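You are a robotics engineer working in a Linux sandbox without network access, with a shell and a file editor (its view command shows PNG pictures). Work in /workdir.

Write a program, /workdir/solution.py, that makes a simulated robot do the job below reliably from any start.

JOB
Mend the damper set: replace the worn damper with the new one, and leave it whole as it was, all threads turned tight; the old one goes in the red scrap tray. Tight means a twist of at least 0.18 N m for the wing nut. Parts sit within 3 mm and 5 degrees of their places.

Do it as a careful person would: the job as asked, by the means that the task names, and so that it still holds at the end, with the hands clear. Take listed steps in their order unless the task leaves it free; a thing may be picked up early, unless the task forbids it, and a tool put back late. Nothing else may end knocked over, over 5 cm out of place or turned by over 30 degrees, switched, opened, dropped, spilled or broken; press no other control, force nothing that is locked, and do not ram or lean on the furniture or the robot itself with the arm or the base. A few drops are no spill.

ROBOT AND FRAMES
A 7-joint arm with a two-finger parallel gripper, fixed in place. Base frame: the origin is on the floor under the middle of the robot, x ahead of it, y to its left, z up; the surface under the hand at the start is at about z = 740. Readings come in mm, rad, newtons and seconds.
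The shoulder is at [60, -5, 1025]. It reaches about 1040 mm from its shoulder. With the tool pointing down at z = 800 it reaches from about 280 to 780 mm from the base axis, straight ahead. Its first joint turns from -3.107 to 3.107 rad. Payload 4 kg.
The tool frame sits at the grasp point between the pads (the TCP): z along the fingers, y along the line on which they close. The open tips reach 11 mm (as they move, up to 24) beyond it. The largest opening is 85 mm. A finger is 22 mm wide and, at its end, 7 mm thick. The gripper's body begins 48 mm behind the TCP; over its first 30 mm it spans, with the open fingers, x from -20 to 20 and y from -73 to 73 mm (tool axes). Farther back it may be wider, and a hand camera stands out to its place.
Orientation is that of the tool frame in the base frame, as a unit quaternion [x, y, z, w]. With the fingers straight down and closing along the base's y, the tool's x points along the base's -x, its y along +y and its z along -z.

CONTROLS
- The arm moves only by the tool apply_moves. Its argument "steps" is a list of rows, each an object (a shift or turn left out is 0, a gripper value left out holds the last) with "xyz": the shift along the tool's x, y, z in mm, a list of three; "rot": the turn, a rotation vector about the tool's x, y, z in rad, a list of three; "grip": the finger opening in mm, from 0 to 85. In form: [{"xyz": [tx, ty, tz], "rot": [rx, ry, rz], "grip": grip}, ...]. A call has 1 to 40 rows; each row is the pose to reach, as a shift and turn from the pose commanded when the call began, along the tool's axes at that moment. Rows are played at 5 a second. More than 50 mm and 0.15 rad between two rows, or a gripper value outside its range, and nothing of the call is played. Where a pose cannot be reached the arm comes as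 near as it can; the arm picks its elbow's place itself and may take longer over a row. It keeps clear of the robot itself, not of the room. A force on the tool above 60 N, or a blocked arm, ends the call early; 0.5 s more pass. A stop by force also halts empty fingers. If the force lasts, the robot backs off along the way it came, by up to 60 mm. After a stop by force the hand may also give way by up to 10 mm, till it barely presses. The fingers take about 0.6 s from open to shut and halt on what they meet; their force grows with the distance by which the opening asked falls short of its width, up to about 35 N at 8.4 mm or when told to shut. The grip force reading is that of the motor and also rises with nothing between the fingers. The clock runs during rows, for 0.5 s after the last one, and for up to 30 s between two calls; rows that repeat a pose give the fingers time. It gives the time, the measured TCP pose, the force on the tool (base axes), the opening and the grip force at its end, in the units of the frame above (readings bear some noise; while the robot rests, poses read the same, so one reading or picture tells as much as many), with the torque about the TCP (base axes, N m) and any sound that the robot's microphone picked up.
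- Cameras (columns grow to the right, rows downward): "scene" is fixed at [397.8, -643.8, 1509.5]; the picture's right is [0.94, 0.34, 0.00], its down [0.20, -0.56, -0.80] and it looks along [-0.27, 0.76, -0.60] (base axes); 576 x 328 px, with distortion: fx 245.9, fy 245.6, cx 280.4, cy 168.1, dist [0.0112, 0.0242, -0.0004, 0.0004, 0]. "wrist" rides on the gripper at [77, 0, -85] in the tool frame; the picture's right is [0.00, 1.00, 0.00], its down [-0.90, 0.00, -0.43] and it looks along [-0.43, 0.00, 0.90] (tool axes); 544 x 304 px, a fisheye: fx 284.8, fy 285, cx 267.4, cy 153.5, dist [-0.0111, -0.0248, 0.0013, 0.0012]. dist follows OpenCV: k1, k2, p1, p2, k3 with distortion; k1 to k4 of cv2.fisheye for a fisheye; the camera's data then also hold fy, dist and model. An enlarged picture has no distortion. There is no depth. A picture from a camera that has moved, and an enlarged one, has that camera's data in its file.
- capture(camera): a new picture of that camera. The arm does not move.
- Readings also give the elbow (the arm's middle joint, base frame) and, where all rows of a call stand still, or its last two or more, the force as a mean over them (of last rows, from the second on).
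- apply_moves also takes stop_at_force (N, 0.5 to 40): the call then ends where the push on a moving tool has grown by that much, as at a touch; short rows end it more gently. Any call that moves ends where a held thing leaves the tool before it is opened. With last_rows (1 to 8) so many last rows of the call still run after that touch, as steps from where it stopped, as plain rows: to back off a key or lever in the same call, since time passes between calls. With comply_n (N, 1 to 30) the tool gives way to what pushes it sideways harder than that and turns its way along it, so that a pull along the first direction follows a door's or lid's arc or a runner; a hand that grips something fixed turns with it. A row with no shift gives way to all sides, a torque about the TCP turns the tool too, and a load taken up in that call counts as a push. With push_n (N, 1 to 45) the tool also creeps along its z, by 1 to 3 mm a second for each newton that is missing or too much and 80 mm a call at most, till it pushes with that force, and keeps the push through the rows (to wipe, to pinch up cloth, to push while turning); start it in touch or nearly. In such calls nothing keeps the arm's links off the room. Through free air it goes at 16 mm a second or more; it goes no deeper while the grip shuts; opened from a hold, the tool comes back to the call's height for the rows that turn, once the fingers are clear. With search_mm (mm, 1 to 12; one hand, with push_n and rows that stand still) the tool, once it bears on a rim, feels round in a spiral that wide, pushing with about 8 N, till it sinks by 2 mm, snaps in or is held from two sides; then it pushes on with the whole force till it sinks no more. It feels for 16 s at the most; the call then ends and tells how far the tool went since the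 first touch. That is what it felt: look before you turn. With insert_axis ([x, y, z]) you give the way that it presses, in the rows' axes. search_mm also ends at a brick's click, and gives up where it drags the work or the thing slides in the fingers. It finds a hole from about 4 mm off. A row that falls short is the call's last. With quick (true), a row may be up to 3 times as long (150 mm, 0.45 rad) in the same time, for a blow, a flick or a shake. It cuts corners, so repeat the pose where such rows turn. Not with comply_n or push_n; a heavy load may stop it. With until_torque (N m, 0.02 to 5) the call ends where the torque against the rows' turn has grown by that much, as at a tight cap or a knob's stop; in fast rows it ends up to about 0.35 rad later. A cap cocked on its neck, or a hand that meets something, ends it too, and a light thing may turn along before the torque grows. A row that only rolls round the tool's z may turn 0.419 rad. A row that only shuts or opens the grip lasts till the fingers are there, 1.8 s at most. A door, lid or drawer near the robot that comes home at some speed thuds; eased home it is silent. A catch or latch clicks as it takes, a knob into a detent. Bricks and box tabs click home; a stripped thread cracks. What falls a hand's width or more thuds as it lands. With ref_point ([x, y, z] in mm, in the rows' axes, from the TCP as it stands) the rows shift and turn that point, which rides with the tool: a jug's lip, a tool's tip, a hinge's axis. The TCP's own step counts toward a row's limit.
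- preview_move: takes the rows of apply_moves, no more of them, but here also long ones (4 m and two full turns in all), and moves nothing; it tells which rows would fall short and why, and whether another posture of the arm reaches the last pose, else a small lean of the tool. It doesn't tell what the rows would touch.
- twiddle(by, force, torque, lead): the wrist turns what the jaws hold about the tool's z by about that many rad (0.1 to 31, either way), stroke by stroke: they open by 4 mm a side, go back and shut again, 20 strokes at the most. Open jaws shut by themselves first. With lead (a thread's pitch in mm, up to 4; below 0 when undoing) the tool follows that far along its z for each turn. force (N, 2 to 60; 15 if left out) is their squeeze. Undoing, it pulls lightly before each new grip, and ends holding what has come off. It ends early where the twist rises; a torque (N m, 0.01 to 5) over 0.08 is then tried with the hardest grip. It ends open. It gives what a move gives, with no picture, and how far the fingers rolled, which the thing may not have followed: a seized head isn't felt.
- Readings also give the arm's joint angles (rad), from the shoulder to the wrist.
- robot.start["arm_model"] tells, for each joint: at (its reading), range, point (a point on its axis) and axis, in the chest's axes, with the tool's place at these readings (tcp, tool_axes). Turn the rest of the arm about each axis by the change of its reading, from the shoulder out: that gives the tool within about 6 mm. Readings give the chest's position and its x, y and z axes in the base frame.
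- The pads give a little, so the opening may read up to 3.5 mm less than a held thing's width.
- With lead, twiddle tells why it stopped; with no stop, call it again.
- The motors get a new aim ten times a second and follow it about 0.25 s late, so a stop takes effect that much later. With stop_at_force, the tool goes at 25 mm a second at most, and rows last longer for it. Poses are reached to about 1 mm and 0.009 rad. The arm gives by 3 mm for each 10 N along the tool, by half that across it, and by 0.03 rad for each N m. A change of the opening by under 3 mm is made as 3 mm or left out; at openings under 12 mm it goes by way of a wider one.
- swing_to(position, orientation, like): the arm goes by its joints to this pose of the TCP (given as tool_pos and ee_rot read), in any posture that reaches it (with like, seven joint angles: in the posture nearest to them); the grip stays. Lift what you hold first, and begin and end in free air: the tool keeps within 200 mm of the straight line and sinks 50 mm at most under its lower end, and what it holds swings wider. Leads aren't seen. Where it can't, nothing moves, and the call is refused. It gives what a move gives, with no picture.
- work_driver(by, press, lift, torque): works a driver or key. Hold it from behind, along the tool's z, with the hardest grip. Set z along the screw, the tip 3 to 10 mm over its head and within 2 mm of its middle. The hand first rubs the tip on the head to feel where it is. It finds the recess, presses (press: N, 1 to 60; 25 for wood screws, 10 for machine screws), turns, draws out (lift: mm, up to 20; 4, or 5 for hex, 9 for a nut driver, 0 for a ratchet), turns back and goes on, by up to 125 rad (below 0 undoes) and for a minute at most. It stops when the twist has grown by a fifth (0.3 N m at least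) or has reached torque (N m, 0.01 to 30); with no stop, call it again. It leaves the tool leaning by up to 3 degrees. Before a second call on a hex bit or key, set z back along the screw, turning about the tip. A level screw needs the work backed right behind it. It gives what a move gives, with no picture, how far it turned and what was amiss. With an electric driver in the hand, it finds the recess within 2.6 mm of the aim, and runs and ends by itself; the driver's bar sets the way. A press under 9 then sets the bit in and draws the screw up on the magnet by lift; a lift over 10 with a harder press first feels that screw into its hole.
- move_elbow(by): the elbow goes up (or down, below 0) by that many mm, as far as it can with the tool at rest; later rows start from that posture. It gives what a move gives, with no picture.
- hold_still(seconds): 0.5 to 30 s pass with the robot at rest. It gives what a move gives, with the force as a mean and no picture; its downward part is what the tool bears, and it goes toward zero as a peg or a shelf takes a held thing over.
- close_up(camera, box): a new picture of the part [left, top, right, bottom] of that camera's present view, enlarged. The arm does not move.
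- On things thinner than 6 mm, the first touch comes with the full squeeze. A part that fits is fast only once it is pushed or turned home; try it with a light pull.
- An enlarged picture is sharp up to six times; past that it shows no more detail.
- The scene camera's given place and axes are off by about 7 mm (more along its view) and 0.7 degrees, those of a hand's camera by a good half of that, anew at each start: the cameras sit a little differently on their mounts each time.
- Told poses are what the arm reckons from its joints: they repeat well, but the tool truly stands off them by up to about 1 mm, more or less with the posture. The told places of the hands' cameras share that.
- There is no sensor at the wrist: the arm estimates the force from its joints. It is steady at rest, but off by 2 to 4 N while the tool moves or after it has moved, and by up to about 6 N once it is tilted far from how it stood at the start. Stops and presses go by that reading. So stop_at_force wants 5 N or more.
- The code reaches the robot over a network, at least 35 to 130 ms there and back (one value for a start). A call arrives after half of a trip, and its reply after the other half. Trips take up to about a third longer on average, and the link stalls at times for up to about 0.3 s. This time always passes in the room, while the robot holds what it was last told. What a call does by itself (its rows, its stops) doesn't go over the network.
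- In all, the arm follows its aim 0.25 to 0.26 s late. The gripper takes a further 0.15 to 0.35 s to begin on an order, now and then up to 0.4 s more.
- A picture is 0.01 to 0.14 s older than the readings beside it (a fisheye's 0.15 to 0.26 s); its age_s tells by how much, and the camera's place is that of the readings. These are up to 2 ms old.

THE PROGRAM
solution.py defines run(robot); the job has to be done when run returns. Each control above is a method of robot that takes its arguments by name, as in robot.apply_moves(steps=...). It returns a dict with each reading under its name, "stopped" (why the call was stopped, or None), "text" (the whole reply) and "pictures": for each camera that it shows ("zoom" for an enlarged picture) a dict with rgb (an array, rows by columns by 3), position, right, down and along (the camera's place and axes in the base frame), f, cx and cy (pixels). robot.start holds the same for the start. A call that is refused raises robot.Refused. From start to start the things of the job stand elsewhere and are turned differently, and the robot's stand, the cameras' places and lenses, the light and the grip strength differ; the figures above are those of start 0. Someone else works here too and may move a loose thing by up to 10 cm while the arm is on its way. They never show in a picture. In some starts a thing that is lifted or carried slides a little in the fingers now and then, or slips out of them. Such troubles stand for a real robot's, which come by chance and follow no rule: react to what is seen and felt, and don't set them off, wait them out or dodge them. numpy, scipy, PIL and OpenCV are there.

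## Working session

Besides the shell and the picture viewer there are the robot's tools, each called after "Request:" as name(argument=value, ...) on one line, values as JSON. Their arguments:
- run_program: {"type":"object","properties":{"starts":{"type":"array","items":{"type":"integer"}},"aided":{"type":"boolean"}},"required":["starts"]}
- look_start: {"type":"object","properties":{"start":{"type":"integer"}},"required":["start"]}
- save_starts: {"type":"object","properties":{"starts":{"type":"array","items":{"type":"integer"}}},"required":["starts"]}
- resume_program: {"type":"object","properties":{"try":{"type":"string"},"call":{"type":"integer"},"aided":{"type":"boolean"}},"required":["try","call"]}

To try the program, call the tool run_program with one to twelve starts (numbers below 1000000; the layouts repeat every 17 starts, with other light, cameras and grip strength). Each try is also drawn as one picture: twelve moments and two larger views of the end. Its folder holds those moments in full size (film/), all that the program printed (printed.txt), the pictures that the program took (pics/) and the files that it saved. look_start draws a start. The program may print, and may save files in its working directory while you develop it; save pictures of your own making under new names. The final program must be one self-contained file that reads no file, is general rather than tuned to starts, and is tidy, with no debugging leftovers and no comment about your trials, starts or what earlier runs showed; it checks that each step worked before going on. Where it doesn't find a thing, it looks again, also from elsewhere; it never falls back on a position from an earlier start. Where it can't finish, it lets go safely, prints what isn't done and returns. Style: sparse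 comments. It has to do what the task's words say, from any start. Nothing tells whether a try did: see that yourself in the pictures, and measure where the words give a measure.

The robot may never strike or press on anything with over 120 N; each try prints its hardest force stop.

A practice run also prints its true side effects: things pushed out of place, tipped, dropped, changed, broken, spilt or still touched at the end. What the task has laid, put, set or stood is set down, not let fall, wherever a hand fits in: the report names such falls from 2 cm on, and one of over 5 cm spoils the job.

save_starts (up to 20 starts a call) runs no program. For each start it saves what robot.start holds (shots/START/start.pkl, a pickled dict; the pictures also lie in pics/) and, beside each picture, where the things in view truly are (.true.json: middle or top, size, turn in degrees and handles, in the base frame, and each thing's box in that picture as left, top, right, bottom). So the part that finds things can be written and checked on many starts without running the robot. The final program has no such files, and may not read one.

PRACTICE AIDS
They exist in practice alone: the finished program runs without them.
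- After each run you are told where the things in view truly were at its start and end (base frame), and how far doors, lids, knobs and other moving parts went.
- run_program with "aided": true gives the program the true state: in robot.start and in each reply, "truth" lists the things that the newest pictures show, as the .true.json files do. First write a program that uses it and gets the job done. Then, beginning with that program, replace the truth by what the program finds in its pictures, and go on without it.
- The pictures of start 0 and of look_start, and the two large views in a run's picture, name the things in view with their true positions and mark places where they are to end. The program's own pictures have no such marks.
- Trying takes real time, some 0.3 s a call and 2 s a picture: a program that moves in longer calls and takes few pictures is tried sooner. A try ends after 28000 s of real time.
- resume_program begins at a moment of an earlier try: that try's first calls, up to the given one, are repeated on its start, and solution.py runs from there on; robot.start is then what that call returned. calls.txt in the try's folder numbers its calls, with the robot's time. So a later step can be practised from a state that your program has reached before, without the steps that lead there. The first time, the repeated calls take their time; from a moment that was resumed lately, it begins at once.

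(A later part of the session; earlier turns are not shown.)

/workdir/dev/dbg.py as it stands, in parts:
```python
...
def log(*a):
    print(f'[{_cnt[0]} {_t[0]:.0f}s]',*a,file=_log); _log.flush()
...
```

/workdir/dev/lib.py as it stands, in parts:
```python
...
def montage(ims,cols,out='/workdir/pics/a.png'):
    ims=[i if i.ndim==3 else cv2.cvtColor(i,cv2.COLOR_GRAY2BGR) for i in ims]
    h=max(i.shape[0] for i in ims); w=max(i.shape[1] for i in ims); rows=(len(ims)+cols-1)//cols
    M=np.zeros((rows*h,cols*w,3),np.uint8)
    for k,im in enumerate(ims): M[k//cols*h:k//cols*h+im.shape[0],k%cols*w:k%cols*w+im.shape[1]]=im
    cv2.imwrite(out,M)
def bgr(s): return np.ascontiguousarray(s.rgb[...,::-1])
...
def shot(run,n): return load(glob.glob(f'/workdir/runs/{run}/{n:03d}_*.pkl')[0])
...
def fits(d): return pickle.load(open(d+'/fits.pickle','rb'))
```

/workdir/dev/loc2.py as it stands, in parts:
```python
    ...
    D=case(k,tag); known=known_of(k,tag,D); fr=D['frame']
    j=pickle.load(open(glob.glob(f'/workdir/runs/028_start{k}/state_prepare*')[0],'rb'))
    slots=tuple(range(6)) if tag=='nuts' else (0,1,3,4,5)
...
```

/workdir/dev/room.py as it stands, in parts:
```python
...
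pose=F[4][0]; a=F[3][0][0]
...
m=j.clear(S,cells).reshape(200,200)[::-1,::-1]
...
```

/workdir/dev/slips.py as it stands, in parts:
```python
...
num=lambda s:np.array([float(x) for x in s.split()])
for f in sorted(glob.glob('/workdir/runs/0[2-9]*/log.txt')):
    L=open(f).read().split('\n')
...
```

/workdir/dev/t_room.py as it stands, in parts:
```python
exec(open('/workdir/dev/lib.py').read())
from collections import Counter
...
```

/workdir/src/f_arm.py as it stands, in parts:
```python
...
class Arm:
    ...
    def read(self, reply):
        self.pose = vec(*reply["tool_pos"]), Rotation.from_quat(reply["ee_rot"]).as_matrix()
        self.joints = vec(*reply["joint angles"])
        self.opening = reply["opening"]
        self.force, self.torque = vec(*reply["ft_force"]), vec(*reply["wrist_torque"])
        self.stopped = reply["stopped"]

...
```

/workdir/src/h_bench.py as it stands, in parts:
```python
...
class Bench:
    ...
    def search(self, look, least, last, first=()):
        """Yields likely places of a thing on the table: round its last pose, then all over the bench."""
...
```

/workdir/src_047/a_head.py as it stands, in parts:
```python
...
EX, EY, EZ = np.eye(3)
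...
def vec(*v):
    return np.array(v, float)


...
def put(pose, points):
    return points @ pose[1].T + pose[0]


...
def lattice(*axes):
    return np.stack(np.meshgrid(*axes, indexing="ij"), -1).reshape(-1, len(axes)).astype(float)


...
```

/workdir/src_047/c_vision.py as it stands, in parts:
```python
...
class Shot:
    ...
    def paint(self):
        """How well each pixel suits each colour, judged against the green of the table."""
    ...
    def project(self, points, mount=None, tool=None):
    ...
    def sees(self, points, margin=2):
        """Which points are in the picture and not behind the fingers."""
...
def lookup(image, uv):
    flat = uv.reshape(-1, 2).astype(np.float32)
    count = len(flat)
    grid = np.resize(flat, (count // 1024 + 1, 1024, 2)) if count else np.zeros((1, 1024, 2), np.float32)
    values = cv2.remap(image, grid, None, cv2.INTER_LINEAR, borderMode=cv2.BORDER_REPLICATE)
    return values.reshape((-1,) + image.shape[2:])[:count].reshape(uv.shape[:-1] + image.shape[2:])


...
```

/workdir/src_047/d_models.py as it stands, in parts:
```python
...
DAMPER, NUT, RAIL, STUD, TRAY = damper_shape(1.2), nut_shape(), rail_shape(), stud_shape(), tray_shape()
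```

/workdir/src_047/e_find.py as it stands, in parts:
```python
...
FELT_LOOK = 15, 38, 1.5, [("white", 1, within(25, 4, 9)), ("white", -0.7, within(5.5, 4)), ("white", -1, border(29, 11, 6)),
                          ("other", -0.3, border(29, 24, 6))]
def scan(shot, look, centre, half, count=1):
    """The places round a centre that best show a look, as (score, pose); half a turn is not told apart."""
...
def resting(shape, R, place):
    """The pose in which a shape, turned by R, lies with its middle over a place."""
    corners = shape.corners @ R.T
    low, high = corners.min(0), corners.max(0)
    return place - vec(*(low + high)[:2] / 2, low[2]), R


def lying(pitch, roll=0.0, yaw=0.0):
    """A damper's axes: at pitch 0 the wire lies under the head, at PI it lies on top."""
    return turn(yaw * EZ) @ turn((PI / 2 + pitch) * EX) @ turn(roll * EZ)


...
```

```bash
cd /workdir; for s in 48 59; do echo == $s; grep 'RAIL\|rail seated\|TRUE.*rail\|lower rail_back' runs/053_start$s/log.txt | cut -c1-190 | head -24; done; for s in 49 50 58; do echo == $s; grep 'RAIL\|rail seated\|TRUE.*rail' runs/053_start$s/log.txt | cut -c1-190 | head -9; done
```

```text
== 48
[458 737s]   fit reach_for<take<rail_off RAIL [49] 0.8 [ 594.2 -297.2  841.5] up[ 0.   -0.01  1.  ] hd-45 d [-0.7  0.6 -0.1] [-0.3  0.2  0.1]
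[467 748s]   fit look_in_hand<lay<put_down RAIL [50] 0.85 [-37.7   0.1  24.9] up[-0.    0.02 -1.  ] hd90 d [0.1 0.  0.1] [ 0.  -0.6  0.2]
[474 760s]   fit look_in_hand<lay<put_down RAIL [51] 0.85 [-37.6   0.1  24.8] up[-0.    0.01 -1.  ] hd90 d [ 0.2  0.  -0.1] [0.  0.7 0.1]
[594 949s]   fit best:glance<find<lay_ready RAIL [70, 71] 0.9 [ 235.6 -404.7  739.2] up[-0.  0.  1.] hd135
[594 949s]   TRUE  damper rail [235.0, -404.0, 748.0] 45.0 0
[600 956s]   fit reach_for<take<fetch RAIL [72] 0.84 [ 235.7 -404.6  739.2] up[-0. -0.  1.] hd135 d [ 0.2  0.1 -0. ] [ 0.2 -0.2 -0.1]
[609 965s]   fit look_in_hand<rail_back<attempt RAIL [73] 0.89 [-37.    0.   26.2] up[ 0.01 -0.02 -1.  ] hd90 d [ 0.7  0.1 -0.2] [0.1 1.2 0.2]
[615 975s]   fit look_in_hand<aim_at<rail_back RAIL [74] 0.91 [-37.5  -0.   26.1] up[ 0.01 -0.04 -1.  ] hd90 d [-0.5 -0.  -0.1] [0.  1.1 0.2]
[623 981s]   fit look_in_hand<aim_at<rail_back RAIL [75] 0.87 [-37.5  -0.1  26.1] up[ 0.01 -0.04 -1.  ] hd90 d [ 0.1 -0.  -0. ] [-0.   0.1 -0.1]
[632 993s] lower rail_back<attempt<run left 3.4 p [ 620.8 -269.2  865.7] err [-0.3  0.   0. ] [ 0.19 -0.17 -0.11] F [ 2.6 -0.1  1. ] T [-0.22  0.09  0.5 ] g 18.0 q [-0.53  0.92 -0.26  1.02  
[643 1008s]   fit best:rail_seated<rail_back<attempt RAIL [76, 77] 0.74 [ 593.6 -297.   838.6] up[0.01 0.   1.  ] hd-45
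[643 1008s] rail seated False
[649 1016s]   fit best:rail_seated<rail_back<attempt RAIL [78, 79] 0.7 [ 593.4 -297.1  838.6] up[0.01 0.   1.  ] hd-45
[649 1016s] rail seated False
[691 1100s]   fit best:glance<find<lay_ready RAIL [90, 91] 0.81 [ 593.5 -297.   838.7] up[ 0. -0.  1.] hd-45
[691 1100s]   TRUE  damper rail [593.0, -297.0, 848.0] -135.0 0
[696 1105s]   fit reach_for<take<fetch RAIL [92] 0.9 [ 593.5 -296.5  838.7] up[ 0.   -0.01  1.  ] hd-45 d [ 0.1  0.5 -0. ] [-0.2  0.2 -0.3]
[705 1115s]   fit look_in_hand<rail_back<attempt RAIL [93] 0.87 [-38.6  -0.3  26. ] up[-0.01 -0.   -1.  ] hd90 d [-0.2  0.1 -0. ] [ 0.   0.4 -0. ]
[710 1118s]   fit look_in_hand<aim_at<rail_back RAIL [94] 0.93 [-38.6  -0.4  26. ] up[-0.01 -0.   -1.  ] hd90 d [-0. -0. -0.] [ 0. -0.  0.]
[718 1125s]   fit look_in_hand<aim_at<rail_back RAIL [95] 0.85 [-38.6  -0.4  25.9] up[-0.01 -0.01 -1.  ] hd90 d [ 0. -0. -0.] [0.  0.2 0.1]
[725 1134s] lower rail_back<attempt<run left 0.0 p [ 622.2 -269.4  864.9] err [ 0.25 -0.01  1.37] [-0.07  0.04 -0.28] F [0.6 0.4 2.2] T [0.03 0.06 0.1 ] g 18.0 q [-0.46  0.91 -0.04  1.02  0.
[738 1151s]   fit best:rail_seated<rail_back<attempt RAIL [96, 97] 0.69 [ 594.7 -296.9  838.7] up[ 0.01 -0.01  1.  ] hd-45
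[738 1151s] rail seated False
[745 1161s]   fit best:rail_seated<rail_back<attempt RAIL [98, 99] 0.65 [ 594.2 -297.2  838.6] up[ 0.01 -0.    1.  ] hd-45
== 59
[447 739s]   fit reach_for<take<rail_off RAIL [49] 0.72 [679.9 160.5 841.7] up[ 0.   -0.01  1.  ] hd0 d [-0.2  0.1 -0.1] [-0.3 -0.   0.1]
[456 749s]   fit look_in_hand<lay<put_down RAIL [50] 0.93 [-38.1   0.1  26.1] up[-0.01  0.02 -1.  ] hd90 d [-0.4  0.   0.1] [ 0.  -0.7  0.1]
[462 759s]   fit look_in_hand<lay<put_down RAIL [51] 0.8 [-37.9   0.1  26.1] up[-0.01  0.01 -1.  ] hd90 d [ 0.1 -0.  -0.1] [0.  0.4 0. ]
[583 946s]   fit best:glance<find<lay_ready RAIL [70, 71] 0.99 [ 501.6 -201.4  740. ] up[0. 0. 1.] hd1
[583 946s]   TRUE  damper rail [502.0, -201.0, 748.0] -90.0 0
[588 956s]   fit reach_for<take<fetch RAIL [72] 0.59 [ 502.3 -201.4  739.9] up[-0. -0.  1.] hd1 d [ 0.6  0.  -0. ] [-0.2  0.   0.2]
[597 965s]   fit look_in_hand<rail_back<attempt RAIL [73] 0.69 [-38.5  -0.1  27.2] up[ 0.   -0.01 -1.  ] hd90 d [ 0.  0. -0.] [ 0.  -0.   0.2]
[597 965s]   fit best:look_in_hand<rail_back<attempt RAIL [73] 0.76 [-38.   -0.   25.3] up[ 0.01 -0.01 -1.  ] hd90
[603 976s]   fit look_in_hand<aim_at<rail_back RAIL [74] 0.89 [-38.2  -0.   25.4] up[ 0.01  0.   -1.  ] hd90 d [-0.2 -0.   0.1] [-0.  -0.9 -0.1]
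[611 983s]   fit look_in_hand<aim_at<rail_back RAIL [75] 0.91 [-38.3  -0.   25.5] up[ 0.01  0.01 -1.  ] hd90 d [-0.1 -0.   0. ] [-0.  -0.2 -0. ]
[620 995s] lower rail_back<attempt<run left 2.1 p [679.9 198.5 866.3] err [0.3 0.2 0. ] [0.08 0.08 0.  ] F [-0.3  0.1  1.5] T [-0.1   0.01  0.25] g 17.9 q [ 0.2   0.99 -0.31  0.87  0.27  1.3
[631 1009s]   fit best:rail_seated<rail_back<attempt RAIL [76, 77] 0.73 [679.4 160.1 841.8] up[-0.01  0.02  1.  ] hd0
[631 1009s] rail seated False
[637 1018s]   fit best:rail_seated<rail_back<attempt RAIL [78, 79] 0.72 [679.5 160.1 841.7] up[-0.01  0.02  1.  ] hd0
[637 1018s] rail seated False
[684 1096s]   fit best:any_fit<locate<find RAIL [90, 91, 92] 0.24 [ 826.7 -184.1  853.3] up[0.87 0.44 0.23] hd-25
[684 1096s]   fit best:any_fit<locate<find RAIL [90, 91, 92] 0.29 [ 810.  -161.1  868. ] up[0.88 0.42 0.22] hd-27
[684 1096s]   fit best:any_fit<locate<find RAIL [90, 91, 92] 0.3 [ 809.1 -161.2  867.9] up[0.88 0.42 0.22] hd-26
[691 1129s]   fit best:glance<find<lay_ready RAIL [93, 94] 0.84 [679.7 159.7 839.4] up[-0.  0.  1.] hd-0
[691 1129s]   TRUE  damper rail [680.0, 160.0, 848.0] -90.0 0
[696 1134s]   fit reach_for<take<fetch RAIL [95] 0.74 [680.  160.3 839.4] up[-0.  0.  1.] hd0 d [ 0.3  0.6 -0. ] [-0.   0.   0.3]
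[705 1143s]   fit look_in_hand<rail_back<attempt RAIL [96] 0.91 [-38.4   0.1  26.9] up[ 0.  0. -1.] hd90 d [-0.1 -0.   0. ] [ 0.  -0.1  0. ]
[710 1147s]   fit look_in_hand<aim_at<rail_back RAIL [97] 0.93 [-38.4   0.   26.9] up[ 0.  0. -1.] hd90 d [-0. -0.  0.] [-0.  -0.1  0. ]
[718 1154s]   fit look_in_hand<aim_at<rail_back RAIL [98] 0.89 [-38.4   0.1  26.9] up[ 0.  0. -1.] hd90 d [-0.   0.1 -0. ] [ 0.   0.  -0.1]
== 49
[411 674s]   fit reach_for<take<rail_off RAIL [49] 0.77 [629.5 310.5 841.1] up[ 0. -0.  1.] hd0 d [0.1 0.1 0. ] [ 0.1  0.  -0. ]
[420 684s]   fit look_in_hand<lay<put_down RAIL [50] 0.84 [-37.7  -0.4  25.6] up[ 0.01 -0.   -1.  ] hd90 d [ 0.1  0.1 -0. ] [ 0.1 -0.  -0. ]
[426 695s]   fit look_in_hand<lay<put_down RAIL [51] 0.84 [-37.5  -0.3  25.5] up[ 0.01 -0.02 -1.  ] hd90 d [ 0.3  0.1 -0.1] [ 0.   0.8 -0.1]
[547 872s]   fit best:glance<find<lay_ready RAIL [70, 71] 1.0 [ 451.9 -110.6  740.2] up[-0.  0.  1.] hd-180
[547 872s]   TRUE  damper rail [452.0, -111.0, 748.0] 90.0 0
[552 877s]   fit reach_for<take<fetch RAIL [72] 0.02 [ 452.2 -110.6  740.2] up[-0.  0.  1.] hd-179 d [0.2 0.  0. ] [-0.   0.   0.7]
[561 892s]   fit best:rail_seated<rail_back<attempt RAIL [73, 74] 0.31 [628.8 310.9 841.3] up[-0.01  0.01  1.  ] hd1
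[561 892s] rail seated False
[602 955s]   fit best:any_fit<locate<find RAIL [85, 86, 87] 0.96 [ 483.5 -160.6  760.6] up[-0.04  0.   -1.  ] hd-180
== 50
[459 715s]   fit reach_for<take<rail_off RAIL [56] 0.79 [579.2 310.7 840.8] up[-0. -0.  1.] hd0 d [0.2 0.1 0. ] [ 0.   0.  -0.1]
[468 725s]   fit look_in_hand<lay<put_down RAIL [57] 0.95 [-37.9  -0.8  25.9] up[-0.  0. -1.] hd90 d [-0.   0.1  0. ] [ 0.1 -0.1  0.1]
[475 737s]   fit look_in_hand<lay<put_down RAIL [58] 0.8 [-37.7  -0.6  25.8] up[ 0.   -0.01 -1.  ] hd90 d [ 0.2  0.2 -0.1] [ 0.1  0.8 -0.2]
[597 909s]   fit best:glance<find<lay_ready RAIL [77, 78] 0.87 [ 400.2 -108.8  740.5] up[-0.  0.  1.] hd-180
[597 909s]   TRUE  damper rail [401.0, -109.0, 748.0] 90.0 0
[602 915s]   fit reach_for<take<fetch RAIL [79] 0.0 [ 400.2 -108.8  740.5] up[-0.  0.  1.] hd-180 d [0. 0. 0.] [0. 0. 0.]
[610 929s]   fit best:rail_seated<rail_back<attempt RAIL [80, 81] 0.37 [579.1 310.9 839.3] up[-0. -0.  1.] hd0
[610 929s] rail seated False
[653 993s]   fit best:any_fit<locate<find RAIL [92, 93, 94] 0.87 [ 350.5 -164.7  740.7] up[-0.03  0.    1.  ] hd-180
== 58
[416 670s]   fit reach_for<take<rail_off RAIL [49] 0.74 [630.2 309.8 841.2] up[ 0. -0.  1.] hd0 d [ 0.1 -0.2 -0. ] [-0.1 -0.  -0. ]
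[425 680s]   fit look_in_hand<lay<put_down RAIL [50] 0.93 [-38.3   0.4  26.1] up[-0.01  0.01 -1.  ] hd90 d [-0.3 -0.1  0. ] [-0.1 -0.1 -0.1]
[432 692s]   fit look_in_hand<lay<put_down RAIL [51] 0.91 [-38.1   0.3  26. ] up[-0.01 -0.   -1.  ] hd90 d [ 0.2 -0.  -0.1] [-0.   0.8 -0.1]
[550 865s]   fit best:glance<find<lay_ready RAIL [70, 71] 0.98 [ 454.1 -110.9  740.6] up[ 0. -0.  1.] hd-180
[550 865s]   TRUE  damper rail [454.0, -111.0, 748.0] 90.0 0
[556 871s]   fit reach_for<take<fetch RAIL [72] 0.0 [ 454.1 -110.9  740.6] up[ 0. -0.  1.] hd-180 d [0. 0. 0.] [0. 0. 0.]
[565 887s]   fit best:rail_seated<rail_back<attempt RAIL [73, 74] 0.38 [629.8 310.3 839.7] up[ 0.01 -0.    1.  ] hd0
[565 887s] rail seated False
[610 951s]   fit best:any_fit<locate<find RAIL [85, 86, 87] 0.95 [ 492.8 -144.2  740.8] up[-0.03 -0.    1.  ] hd-180
```

```bash
cd /workdir; grep -v TRUE runs/053_start52/log.txt | cut -c1-170 | head -60; echo; grep -v TRUE runs/053_start56/log.txt | cut -c1-170 | sed -n 8,75p
```

```text
[0 0s] STEP prepare []
[2 1s]   scan hints<find_set<prepare 0 [(0.94, array([ 505., -511.]))]
[2 1s]   scan hints<find_set<prepare 0 [(0.81, array([ 262., -578.])), (0.56, array([ 154., -578.])), (0.49, array([-170., -668.]))]
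[5 8s]   scan spot_set<find_set<prepare 2 [(0.87, array([ 254., -580.]))]
[7 9s]   fit spot_set<find_set<prepare SET [3] 0.53 [ 256.  -577.6  735.5] up[0. 0. 1.] hd90 d [ 2.   2.4 -4.5] [ 0.   0.2 -1.9]
[7 9s]   fit spot_set<find_set<prepare SET [3] 0.38 [ 255.7 -577.6  734.7] up[ 0. -0.  1.] hd90 d [-0.3 -0.1 -0.8] [ 0.  -0.3 -0. ]
[7 9s]   fit spot_set<find_set<prepare SET [3] 0.45 [ 255.8 -577.5  735.4] up[-0.  0.  1.] hd-90 d [-0.2  0.  -0.1] [0.1 0.1 0. ]
[23 32s]   fit best:place_camera<calibrate<prepare SET [4] 0.43 [ 253.8 -578.5  740.8] up[-0.    0.01  1.  ] hd-90
[23 32s]   fit best:place_camera<calibrate<prepare SET [5] 0.58 [ 259.5 -577.8  734.9] up[ 0.   -0.01  1.  ] hd-90
[23 32s]   fit best:place_camera<calibrate<prepare SET [6] 0.49 [ 262.8 -576.1  736.2] up[-0.   -0.01  1.  ] hd-90
[23 32s]   fit best:place_camera<calibrate<prepare SET [7] 0.47 [ 255.4 -582.7  738.8] up[-0. -0.  1.] hd-90
[23 32s]   fit best:place_camera<calibrate<prepare SET [8] 0.5 [ 258.7 -581.9  735.9] up[-0. -0.  1.] hd-90
[23 32s]   fit calibrate<prepare<attempt SET [4, 5, 6, 7, 8] 0.63 [ 259.1 -579.3  741.1] up[-0. -0.  1.] hd-90 d [0.1 0.1 0.4] [ 0.  -0.1 -0.5]
[23 32s]   fit best:place_camera<calibrate<prepare SET [4] 0.51 [ 258.7 -578.9  741.8] up[-0.01  0.    1.  ] hd-90
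[23 32s]   fit best:place_camera<calibrate<prepare SET [5] 0.6 [ 259.3 -579.5  741.2] up[-0.   -0.01  1.  ] hd-90
[23 32s]   fit best:place_camera<calibrate<prepare SET [6] 0.49 [ 258.6 -579.   740.3] up[-0.   -0.01  1.  ] hd-90
[23 32s]   fit best:place_camera<calibrate<prepare SET [7] 0.48 [ 259.3 -579.8  743.1] up[-0. -0.  1.] hd-90
[23 32s]   fit best:place_camera<calibrate<prepare SET [8] 0.49 [ 259.  -578.9  741.8] up[-0. -0.  1.] hd-90
[23 32s]   fit calibrate<prepare<attempt SET [4, 5, 6, 7, 8] 0.62 [ 259.1 -579.3  741.2] up[-0. -0.  1.] hd-90 d [ 0.1 -0.1  0.2] [ 0.  -0.  -0.3]
[38 59s] go view<view<survey p [-149.6 -426.1 1068.5] err [-0.37 -1.04 -1.16] [0.34 0.06 0.12] F [-0.3 -1.4  0.6] T [ 0.39 -0.27  0.05] g 85.0 q [-2.38  0.3  -0.3   1.48 
[51 73s] SAVED prepare
[51 73s] STEP ready_damper []
[56 80s]   scan search<spy_felts<find 17 [(0.39, array([-180., -676.])), (0.33, array([   8., -739.])), (0.32, array([  26., -759.]))]
[59 82s]   scan search<spy_felts<find 18 [(0.36, array([ 132., -537.])), (0.36, array([-180., -675.])), (0.32, array([   9., -738.]))]
[62 85s]   scan search<spy_felts<find 19 [(0.44, array([ 115., -519.])), (0.3, array([ 146., -532.])), (0.29, array([  29., -528.]))]
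[66 92s]   scan search<spy_felts<find 20 [(0.26, array([  83., -592.])), (0.18, array([  86., -568.])), (0.16, array([ 124., -531.]))]
[70 100s]   scan search<spy_felts<find 21 [(0.14, array([ 383., -500.])), (0.12, array([ 383., -539.])), (0.07, array([ 368., -520.]))]
[74 104s]   scan search<spy_felts<find 22 [(0.44, array([ 312., -184.])), (0.42, array([ 347., -184.])), (0.38, array([ 332., -205.]))]
[81 117s]   scan spy_felts<find<lay_ready 23 [(-0.08, array([ 317., -208.]))]
[81 117s]   scan spy_felts<find<lay_ready 24 [(-0.09, array([ 318., -208.]))]
[87 126s]   scan spy_felts<find<lay_ready 25 [(-0.09, array([ 353., -208.]))]
[87 126s]   scan spy_felts<find<lay_ready 26 [(-0.08, array([ 342., -208.]))]
[90 130s]   scan search<spy_felts<find 27 [(0.26, array([ 385., -534.])), (0.22, array([ 383., -501.])), (0.12, array([ 403., -639.]))]
[94 136s]   scan search<spy_felts<find 28 [(0.33, array([ 428., -789.])), (0.33, array([ 277., -663.])), (0.31, array([ 443., -807.]))]
[97 139s]   scan search<spy_felts<find 29 [(0.22, array([ 490., -170.])), (0.21, array([ 488., -206.])), (0.13, array([ 508., -186.]))]
[100 142s]   scan search<spy_felts<find 30 [(0.09, array([ 577., -573.])), (0.06, array([ 446., -440.])), (0.05, array([ 427., -464.]))]
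[103 150s]   scan search<spy_felts<find 31 [(0.36, array([-191., -524.])), (0.32, array([-228., -483.])), (0.31, array([-192., -483.]))]
[106 153s]   scan search<spy_felts<find 32 [(0.46, array([-302., -494.])), (0.39, array([-393., -494.])), (0.36, array([-227., -479.]))]
[113 167s]   scan spy_felts<find<lay_ready 33 [(0.4, array([-320., -483.]))]
[113 167s]   scan spy_felts<find<lay_ready 34 [(0.3, array([-296., -477.]))]
[113 167s]   fit best:spy_felts<find<lay_ready DAMPER [33, 34] 0.18 [-319.3 -469.5  751.4] up[ 0. -1.  0.] hd0
[116 173s]   scan search<spy_felts<find 35 [(0.4, array([ 116., -671.])), (0.38, array([ 128., -692.])), (0.33, array([ 345., -818.]))]
[120 180s]   scan search<spy_felts<find 36 [(0.21, array([  29., -728.])), (0.2, array([  26., -760.])), (0.19, array([   8., -740.]))]
[127 194s] SWING go<view<view p [ 312.  -579.2 1014.7] err [-0.26  0.02  0.94] [-0.31 -0.19 -0.37] F [-1.2  0.8  0.4] T [ 0.03 -0.35  0.08] g 85.0 q [-1.31  0.74 -0.01  0
[139 211s] go view<view<survey p [  67.8 -531.1  960.4] err [-1.2   0.71 -1.4 ] [ 0.24 -0.32 -0.02] F [ 0.5 -1.6  2.6] T [ 0.48 -0.04  0.  ] g 85.0 q [-1.77  0.37 -0.29  
[160 233s]   scan search<find_tray<locate 45 [(0.95, array([ 498., -514.])), (0.32, array([ 526., -578.])), (0.3, array([ 470., -450.]))]
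[163 236s]   scan find_tray<locate<find 46 [(0.89, array([ 499., -513.]))]
[163 236s]   likely [ 239. -679.  775.] 0.24 [ 251.4 -681.   763.4] up[ 0.06 -0.33  0.94] hd9
[163 236s]   likely [ 287. -575.  811.] 0.19 [ 285.3 -538.1  774.8] up[-0.67  0.59 -0.46] hd-115
[163 236s]   likely [ 203. -571.  807.] 0.16 [ 239.6 -554.   789. ] up[-0.28  0.57  0.77] hd174
[163 236s]   likely [ 243. -595.  807.] 0.18 [ 231.4 -555.5  780.9] up[ 0.34 -0.18  0.92] hd-8
[163 236s]   likely [ 351. -575.  815.] 0.12 [ 349.9 -570.4  818.6] up[-0.87 -0.44  0.2 ] hd-73
[163 236s]   likely [ 259. -580.  740.] 0.19 [ 253.6 -540.9  776.8] up[ 0.01 -0.48  0.88] hd-94
[163 236s] LOCATED new damper None
[163 236s] TROUBLE find<lay_ready<ready_damper<attempt the new damper is nowhere to be seen
[163 236s] TROUBLE attempt<run<run the new damper is nowhere to be seen
[167 271s]   scan search<spy_felts<find 47 [(0.41, array([ -57., -595.])), (0.37, array([ -57., -550.])), (0.34, array([-180., -676.]))]
[170 274s]   scan search<spy_felts<find 48 [(0.39, array([-180., -675.])), (0.35, array([ -57., -601.])), (0.35, array([ -57., -556.]))]
[175 280s]   scan search<spy_felts<find 49 [(0.44, array([ 115., -516.])), (0.28, array([ 146., -531.])), (0.28, array([  38., -528.]))]
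[179 286s]   scan search<spy_felts<find 50 [(0.2, array([ 122., -532.])), (0.2, array([  83., -592.])), (0.17, array([  67., -172.]))]

[27 39s]   fit best:place_camera<calibrate<prepare SET [4] 0.44 [627.9 115.6 733.7] up[-0.01 -0.01  1.  ] hd0
[27 39s]   fit best:place_camera<calibrate<prepare SET [5] 0.55 [632.5 108.1 740.2] up[-0.   -0.01  1.  ] hd0
[27 39s]   fit best:place_camera<calibrate<prepare SET [6] 0.54 [632.9 108.4 739.5] up[ 0.   -0.01  1.  ] hd0
[27 39s]   fit best:place_camera<calibrate<prepare SET [7] 0.48 [628.2 111.4 740.7] up[-0.    0.01  1.  ] hd0
[27 39s]   fit best:place_camera<calibrate<prepare SET [8] 0.5 [628.7 111.4 741.5] up[0. 0. 1.] hd0
[27 39s]   fit calibrate<prepare<attempt SET [4, 5, 6, 7, 8] 0.63 [630.7 110.  741. ] up[0. 0. 1.] hd-0 d [0.2 0.1 0.4] [ 0.  -0.1  0.1]
[27 39s]   fit best:place_camera<calibrate<prepare SET [4] 0.58 [630.3 110.2 741.6] up[-0. -0.  1.] hd0
[27 39s]   fit best:place_camera<calibrate<prepare SET [5] 0.56 [630.5 110.1 740.6] up[ 0. -0.  1.] hd-0
[27 39s]   fit best:place_camera<calibrate<prepare SET [6] 0.53 [630.6 109.6 740.8] up[0. 0. 1.] hd-0
[27 39s]   fit best:place_camera<calibrate<prepare SET [7] 0.49 [630.5 110.3 742.6] up[0. 0. 1.] hd-0
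[27 39s]   fit best:place_camera<calibrate<prepare SET [8] 0.54 [630.8 109.8 741.9] up[ 0.   -0.01  1.  ] hd-0
[27 39s]   fit calibrate<prepare<attempt SET [4, 5, 6, 7, 8] 0.64 [630.7 110.  741.1] up[0. 0. 1.] hd-0 d [0.1 0.1 0.3] [ 0.  -0.1  0. ]
[55 81s] SAVED prepare
[55 81s] STEP ready_damper []
[60 89s]   scan search<spy_felts<find 17 [(0.37, array([711., -17.])), (0.35, array([ 726., -329.])), (0.26, array([746., -20.]))]
[63 92s]   scan search<spy_felts<find 18 [(0.43, array([ 731., -329.])), (0.27, array([819.,  33.])), (0.23, array([705., -69.]))]
[69 104s]   scan spy_felts<find<lay_ready 19 [(0.37, array([ 743., -314.]))]
[69 104s]   scan spy_felts<find<lay_ready 20 [(0.31, array([ 743., -318.]))]
[69 104s]   fit best:spy_felts<find<lay_ready DAMPER [19, 20] 0.14 [ 738.  -323.6  753.8] up[ 0.12  0.77 -0.62] hd-5
[73 111s]   scan search<spy_felts<find 21 [(0.37, array([ 264., -131.])), (0.32, array([545., -14.])), (0.3, array([ 237., -142.]))]
[77 116s]   scan search<spy_felts<find 22 [(0.22, array([609., -17.])), (0.21, array([578.,  -7.])), (0.16, array([573., -31.]))]
[84 130s] SWING go<view<view p [ 413.5  178.9 1017.6] err [ 0.24 -0.55  0.11] [ 0.04 -0.   -0.46] F [-1.9  0.3 -1.5] T [-0.02 -0.34 -0.04] g 85.3 q [ 0.61  0.14 -0.02  1.
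[87 133s]   scan search<spy_felts<find 23 [(0.38, array([532., -31.])), (0.32, array([598.,  -7.])), (0.31, array([514., -16.]))]
[90 137s]   scan search<spy_felts<find 24 [(0.2, array([239.,  66.])), (0.15, array([251.,  47.])), (0.14, array([217.,  62.]))]
[94 142s]   scan search<spy_felts<find 25 [(0.27, array([586., 234.])), (0.24, array([595.,  84.])), (0.23, array([553., 234.]))]
[98 147s]   scan search<spy_felts<find 26 [(0.34, array([826., 327.])), (0.34, array([861., 327.])), (0.3, array([844., 344.]))]
[102 151s]   scan search<spy_felts<find 27 [(0.08, array([589., 233.])), (0.07, array([481., 257.])), (0.04, array([459., 253.]))]
[106 155s]   scan search<spy_felts<find 28 [(0.07, array([466., 269.])), (0.0, array([442., 293.])), (0.0, array([642., 425.]))]
[111 166s]   scan search<spy_felts<find 29 [(0.42, array([ 526., -380.])), (0.42, array([ 526., -344.])), (0.37, array([ 526., -437.]))]
[115 171s]   scan search<spy_felts<find 30 [(0.54, array([ 543., -357.])), (0.47, array([ 543., -456.])), (0.45, array([ 526., -380.]))]
[121 184s]   scan spy_felts<find<lay_ready 31 [(0.28, array([ 535., -350.]))]
[121 184s]   scan spy_felts<find<lay_ready 32 [(0.43, array([ 547., -363.]))]
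[121 184s]   fit best:spy_felts<find<lay_ready DAMPER [31, 32] 0.07 [ 553.2 -357.8  754.9] up[-0.4   0.91 -0.14] hd158
[127 194s]   scan spy_felts<find<lay_ready 33 [(0.37, array([ 528., -437.]))]
[127 194s]   scan spy_felts<find<lay_ready 34 [(0.24, array([ 537., -446.]))]
[127 194s]   fit best:spy_felts<find<lay_ready DAMPER [33, 34] 0.17 [ 522.  -437.6  757.5] up[-0.03  1.   -0.04] hd-91
[134 205s]   scan spy_felts<find<lay_ready 35 [(0.18, array([ 544., -383.]))]
[134 205s]   scan spy_felts<find<lay_ready 36 [(0.27, array([ 520., -365.]))]
[137 210s]   scan search<spy_felts<find 37 [(0.4, array([719., -31.])), (0.37, array([743., -20.])), (0.33, array([722.,   1.]))]
[140 213s]   scan search<spy_felts<find 38 [(0.42, array([956., 136.])), (0.32, array([712.,  -7.])), (0.27, array([743., -23.]))]
[173 255s]   scan search<find_tray<locate 47 [(0.91, array([524., 337.])), (0.32, array([592., 349.])), (0.24, array([456., 325.]))]
[177 258s]   scan find_tray<locate<find 48 [(0.94, array([525., 334.]))]
[177 258s]   likely [735. 106. 755.] 0.17 [734.6 103.  780.7] up[ 0.8  -0.04 -0.59] hd83
[177 258s]   likely [631. 174. 811.] 0.13 [606.8 164.2 814.2] up[ 0.14 -0.77  0.62] hd123
[177 258s]   likely [615.  66. 811.] 0.15 [597.4  71.5 803.9] up[-0.85 -0.23  0.48] hd152
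[177 258s]   likely [615. 130. 807.] 0.12 [617.2 164.4 806.8] up[0.02 0.98 0.19] hd27
[177 258s]   likely [ 814. -118.  843.] 0.34 [ 836.1 -150.9  822.1] up[ 0.42 -0.78 -0.47] hd117
[192 311s]   fit best:any_fit<locate<find DAMPER [49, 50, 51] 0.07 [ 832.5 -128.8  825.2] up[ 0.22 -0.96  0.2 ] hd90
[192 311s]   fit best:any_fit<locate<find DAMPER [49, 50, 51] 0.09 [ 835.  -127.2  814.8] up[ 0.16 -0.98  0.13] hd90
[192 311s]   likely [632. 110. 740.] 0.12 [663.5 125.9 811.6] up[-0.44 -0.49  0.75] hd-171
[192 311s] LOCATED new damper None
[192 311s] TROUBLE find<lay_ready<ready_damper<attempt the new damper is nowhere to be seen
[192 311s] TROUBLE attempt<run<run the new damper is nowhere to be seen
[196 336s]   scan search<spy_felts<find 52 [(0.4, array([ 726., -329.])), (0.38, array([711., -15.])), (0.33, array([744., -20.]))]
[200 341s]   scan search<spy_felts<find 53 [(0.78, array([594., -89.])), (0.45, array([ 593., -207.])), (0.45, array([ 557., -204.]))]
[210 359s]   scan spy_felts<find<lay_ready 54 [(0.97, array([591., -87.]))]
[210 359s]   scan spy_felts<find<lay_ready 55 [(0.97, array([591., -92.]))]
[210 359s]   fit best:spy_felts<find<lay_ready DAMPER [54, 55] 0.8 [585.8 -91.3 752.6] up[-0.    0.74 -0.67] hd-74
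[214 366s] found new damper [585.8 -91.3 752.6] up[-0.    0.74 -0.67] hd-74
[218 372s] spot new damper [ 390. -310.  740.] [-240. -420.    0.] 0.0
[223 379s]   fit reach_for<take<pick_up DAMPER [58] 0.93 [585.4 -91.6 752.6] up[ 0.    0.74 -0.67] hd-74 d [-0.5 -0.3  0. ] [-0.2  0.1  0.1]
[225 382s] lower reach_for<take<pick_up left 0.0 p [585.3 -92.4 762.2] err [ 0.66 -0.55 -1.17] [ 0.05 -0.05 -0.03] F [ 0.6 -0.4 -0.3] T [ 0.15  0.03 -0.05] g 65.9 q [-0.1
[228 386s] shut p [583.9 -91.2 764.2] err [-0.74  0.65  0.83] [ 0.05 -0.05  0.08] F [ 0.6 -0.5 -2.6] T [ 0.1   0.01 -0.04] g 54.0 q [-0.1   0.82  0.16  1.62 -0.25  0.66  
[229 387s] hold take<pick_up<lay_ready new damper 54.0 tool z [ 0.07  0.02 -1.  ]
[232 389s]   fit look_in_hand<lay<put_down DAMPER [59] 0.93 [ 0.4 -0.  11.6] up[ 0.02 -0.79  0.61] hd90 d [-0.1 -0.9 -0.1] [ 1.5 -0.3 -0. ]
[232 389s] way new damper [ 388.5 -325.2  752.6] up[ 0.    0.76 -0.65] hd-23 tool z [ 0.04  0.04 -1.  ]
[237 397s]   fit look_in_hand<lay<put_down DAMPER [60] 0.79 [ 0.4 -0.  11.6] up[ 0.02 -0.79  0.61] hd90 d [0.  0.  0.1] [-0.   0.3  0. ]
[239 403s] STOP play<line<lower stopped in row 21: the force on the tool changed by as much as was asked; the commanded pose now lies on the row's line, as far along as t
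```

```bash
cd /workdir; cat > /tmp/t.py <<'E'
exec(open('/workdir/dev/lib.py').read())
ims=[]
for run,ns,p in (('053_start52',(17,18,19,20),vec(81,-598,751)),('053_start56',(17,18,52,53),vec(605,-85,755))):
    for n in ns:
        s=shot(run,n); im=bgr(s).copy(); u=s.project(p[None])[0]
        cv2.circle(im,tuple(np.int32(u)),45,(0,0,255),1); cv2.putText(im,f'{run[-2:]} {n}',(5,20),0,.6,(0,0,255),2); ims.append(im)
        print(run,n,s.table,np.median(s.rgb,(0,1)))
montage(ims,2)
E
python3 /tmp/t.py
```

```text
053_start52 17 [-0.16 -0.22  4.55] [102. 110.  84.]
053_start52 18 [-0.16 -0.22  4.55] [109. 116.  89.]
053_start52 19 [-0.16 -0.22  4.55] [ 94. 109.  85.]
053_start52 20 [-0.16 -0.22  4.55] [112. 130. 103.]
053_start56 17 [-0.15 -0.25  4.61] [118. 123.  93.]
053_start56 18 [-0.15 -0.25  4.61] [106. 111.  83.]
053_start56 52 [-0.15 -0.25  4.61] [124. 130.  98.]
053_start56 53 [-0.15 -0.25  4.61] [115. 120.  90.]
```

View /workdir/pics/a.png

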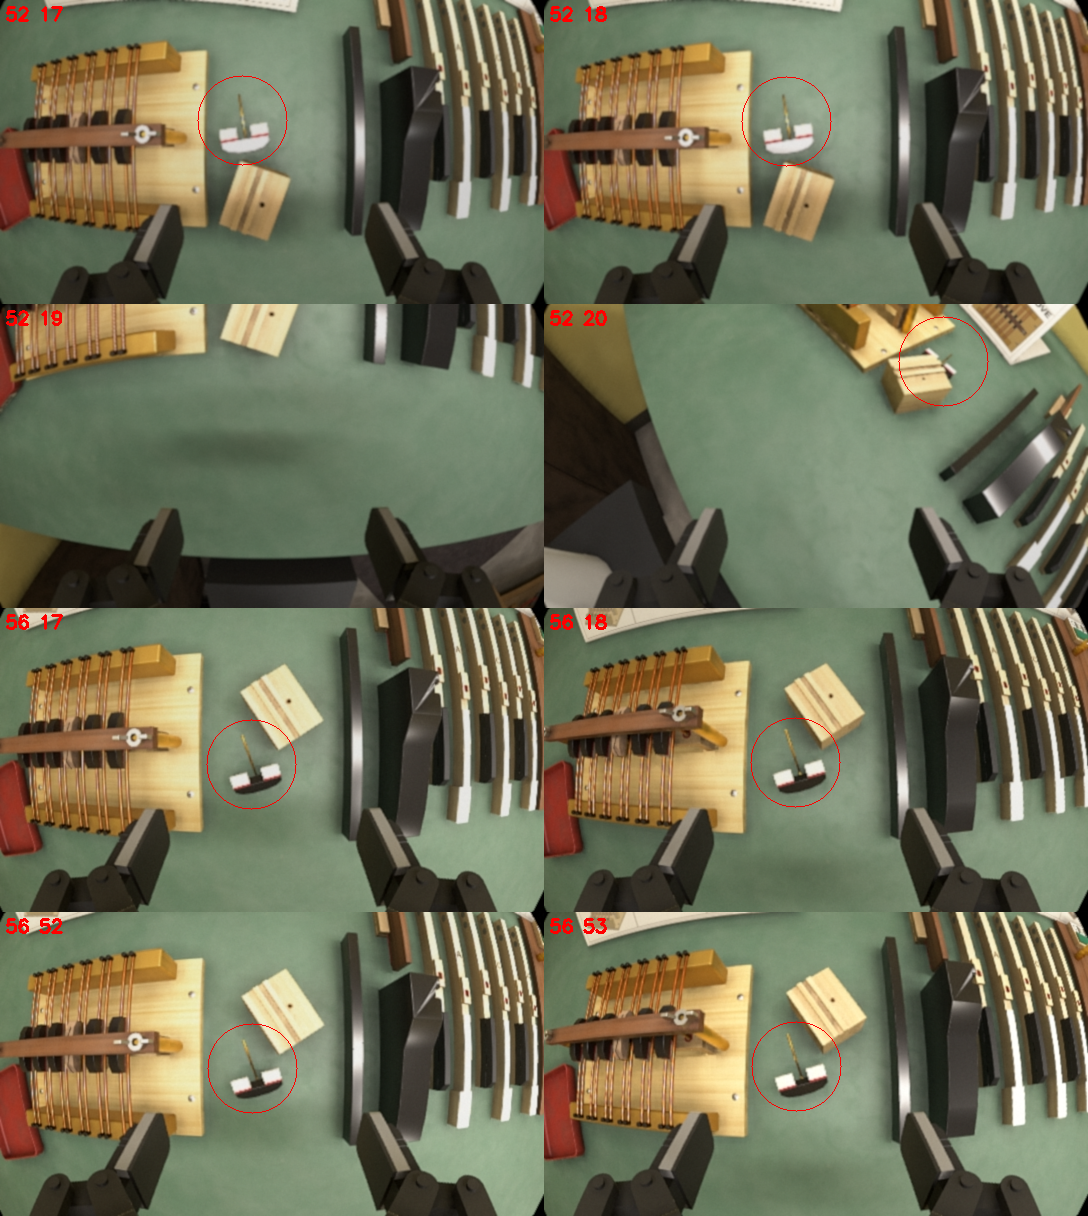

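```bash
cd /workdir; ls runs | awk -F_ '{print $1}' | uniq -c | tr '\n' ' '; echo; cat > /tmp/t.py <<'E'
exec(open('/workdir/dev/lib.py').read())
import re
rows=[]
for d in sorted(glob.glob('/workdir/runs/0[2-9]*')):
    if not os.path.exists(d+'/log.txt') or not glob.glob(d+'/state_prepare*'): continue
    L=open(d+'/log.txt').read().split('\n')
    ns=[int(m[1]) for l in L if (m:=re.search(r'scan search<spy_felts<find (\d+)',l))]
    try: F=fits(d)
    except Exception as e: continue
    f=[f for f in F if 'spy_felts' in f[1] and f[4][1]>.45]
    if not f: pose=None
    else: pose=f[0][4][0]
    if d.endswith('053_start52'): pose=resting(DAMPER,lying(0,0,np.radians(-81+90+180)),vec(81,-598,740)); 
    if pose is None or not ns: continue
    for n in ns[:2]:
        if f and n>f[0][3][0][0]: continue
        s=shot(d.split('/')[-1],n)
        pts=put(pose,lattice([-21,-14,14,21],[0],[-9,-12]))+3*EZ
        if not s.sees(pts).all(): continue
        uv=s.project(pts)
        sc=scan(s,FELT_LOOK,pose[0],25)[0][0]
        print(d.split('/')[-1],n,'tab',s.table,'rgb',np.median(lookup(s.rgb,uv),0),'rel',np.median(lookup(s.logs,uv),0)-s.table,'white',lookup(s.paint['white'],uv).mean().round(2),round(float(sc),2))
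        rows.append((d.split('/')[-1],n,pose))
pickle.dump(rows,open('/workdir/dev/felts.pkl','wb'))
E
python3 /tmp/t.py
```

```text
      1 002       1 003       1 004       1 006       1 007       1 008       1 009       1 010       8 011       1 012       1 013       1 014       1 015       1 016       1 017       1 018       1 019       1 020       2 021       1 022       1 023       1 024       1 025       4 026       8 027      12 028       1 029       2 030       6 031       1 032      10 033       1 034       1 035       1 036       6 037       1 038       1 039       1 040       1 041       1 042       1 043       1 044       1 045       1 046       1 047       8 048       1 049       1 050       1 051       1 052      12 053 
030_start17 17 tab [-0.22 -0.17  4.61] rgb [246. 247. 238.] rel [0.22 0.13 0.92] white 0.98 0.88
030_start19 17 tab [-0.24 -0.13  4.66] rgb [252.5 253.  247.5] rel [0.24 0.11 0.9 ] white 1.0 0.75
031_start21 17 tab [-0.23 -0.16  4.7 ] rgb [255.  254.5 252.5] rel [0.23 0.15 0.87] white 1.0 0.9
031_start23 17 tab [-0.22 -0.17  4.81] rgb [254.  254.  252.5] rel [0.22 0.17 0.75] white 1.0 0.88
031_start26 17 tab [-0.19 -0.2   4.63] rgb [255. 255. 254.] rel [0.19 0.2  0.94] white 1.0 0.97
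031_start27 17 tab [-0.19 -0.17  4.69] rgb [255. 254. 254.] rel [0.19 0.17 0.88] white 1.0 0.46
031_start31 17 tab [-0.2  -0.17  4.75] rgb [241.5 239.5 220.5] rel [0.21 0.09 0.74] white 1.0 0.88
033_start18 17 tab [-0.19 -0.2   4.65] rgb [255.  255.  248.5] rel [0.19 0.17 0.91] white 0.99 0.52
033_start20 17 tab [-0.17 -0.18  4.88] rgb [254.5 252.5 235. ] rel [0.17 0.11 0.66] white 0.99 0.98
033_start22 17 tab [-0.21 -0.19  4.66] rgb [245.  252.5 251.5] rel [0.18 0.19 0.89] white 0.98 0.94
033_start23 17 tab [-0.22 -0.17  4.81] rgb [255.  254.5 242.5] rel [0.22 0.13 0.74] white 1.0 0.94
033_start25 17 tab [-0.19 -0.16  4.69] rgb [255. 252. 238.] rel [0.2  0.11 0.85] white 1.0 0.96
033_start28 17 tab [-0.16 -0.25  4.69] rgb [238.  232.5 210. ] rel [0.19 0.15 0.78] white 0.79 0.84
033_start29 17 tab [-0.16 -0.19  5.21] rgb [255.  255.  247.5] rel [0.16 0.16 0.35] white 0.98 0.96
033_start30 20 tab [-0.22 -0.18  4.75] rgb [219.  214.5 188. ] rel [0.24 0.06 0.61] white 1.0 0.94
033_start32 17 tab [-0.19 -0.21  4.64] rgb [233.  225.5 210. ] rel [0.22 0.14 0.8 ] white 0.9 0.86
037_start34 17 tab [-0.15 -0.25  4.58] rgb [246.  241.5 223. ] rel [0.17 0.17 0.91] white 0.57 0.48
037_start34 18 tab [-0.15 -0.25  4.58] rgb [244.  240.  220.5] rel [0.17 0.17 0.91] white 0.55 0.51
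037_start35 17 tab [-0.19 -0.18  4.59] rgb [219.  216.  209.5] rel [0.21 0.15 0.82] white 0.89 0.79
037_start36 17 tab [-0.16 -0.22  4.59] rgb [238. 228. 204.] rel [0.2  0.12 0.85] white 0.89 0.76
037_start37 19 tab [-0.15 -0.22  4.99] rgb [255. 255. 255.] rel [0.15 0.22 0.58] white 1.0 0.98
037_start38 17 tab [-0.19 -0.21  4.67] rgb [233.  237.5 232. ] rel [0.18 0.19 0.82] white 0.33 0.27
037_start38 18 tab [-0.19 -0.21  4.67] rgb [255.  255.  246.5] rel [0.19 0.18 0.89] white 0.97 0.75
037_start39 17 tab [-0.22 -0.2   4.73] rgb [255. 255. 255.] rel [0.22 0.2  0.84] white 1.0 0.96
048_start40 17 tab [-0.18 -0.19  4.62] rgb [236.  230.5 208.5] rel [0.2  0.09 0.82] white 1.0 0.97
048_start41 17 tab [-0.23 -0.17  4.59] rgb [210.  210.  185.5] rel [0.24 0.06 0.76] white 1.0 0.94
048_start42 17 tab [-0.18 -0.24  4.54] rgb [228.5 224.  205. ] rel [0.21 0.15 0.88] white 0.77 0.75
048_start43 17 tab [-0.17 -0.21  4.73] rgb [237.  233.  226.5] rel [0.19 0.18 0.75] white 0.3 0.39
048_start43 18 tab [-0.17 -0.21  4.73] rgb [246.  241.  234.5] rel [0.19 0.18 0.79] white 0.51 0.54
048_start44 17 tab [-0.18 -0.18  4.66] rgb [247.  240.5 219. ] rel [0.21 0.09 0.83] white 1.0 0.72
048_start45 17 tab [-0.21 -0.21  4.68] rgb [254. 253. 224.] rel [0.21 0.09 0.85] white 0.98 0.98
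048_start46 17 tab [-0.2  -0.19  4.66] rgb [203.5 196.5 168.5] rel [0.24 0.04 0.62] white 1.0 0.98
048_start47 17 tab [-0.24 -0.16  4.63] rgb [225.5 224.5 205.5] rel [0.25 0.07 0.79] white 1.0 0.93
053_start48 17 tab [-0.14 -0.22  4.65] rgb [222.  212.  186.5] rel [0.18 0.1  0.72] white 0.99 0.82
053_start49 17 tab [-0.13 -0.25  4.62] rgb [255.  243.5 216. ] rel [0.17 0.13 0.89] white 0.94 0.9
053_start51 17 tab [-0.23 -0.12  4.61] rgb [255. 255. 253.] rel [0.24 0.11 0.96] white 1.0 0.9
053_start52 17 tab [-0.16 -0.22  4.55] rgb [218.5 217.5 211.5] rel [0.16 0.2  0.86] white 0.05 0.3
053_start52 18 tab [-0.16 -0.22  4.55] rgb [232.  230.5 224.5] rel [0.16 0.2  0.92] white 0.08 0.29
053_start53 17 tab [-0.17 -0.23  4.66] rgb [223.  219.  194.5] rel [0.2  0.12 0.73] white 0.89 0.73
053_start54 23 tab [-0.28 -0.12  4.76] rgb [254.5 255.  255. ] rel [0.28 0.12 0.81] white 1.0 0.98
053_start55 17 tab [-0.14 -0.25  4.67] rgb [255.  254.5 253.5] rel [0.14 0.24 0.9 ] white 1.0 0.87
053_start56 17 tab [-0.15 -0.25  4.61] rgb [229. 229. 225.] rel [0.15 0.23 0.85] white 0.02 0.08
053_start56 18 tab [-0.15 -0.25  4.61] rgb [237.5 237.  226. ] rel [0.15 0.21 0.87] white 0.06 0.12
053_start57 17 tab [-0.16 -0.21  4.61] rgb [255.  252.  232.5] rel [0.17 0.13 0.92] white 1.0 0.78
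053_start58 17 tab [-0.23 -0.18  4.58] rgb [193.5 191.5 168.5] rel [0.23 0.05 0.68] white 1.0 0.94
053_start59 17 tab [-0.17 -0.18  4.7 ] rgb [246.5 243.5 240. ] rel [0.19 0.17 0.82] white 0.76 0.7
```

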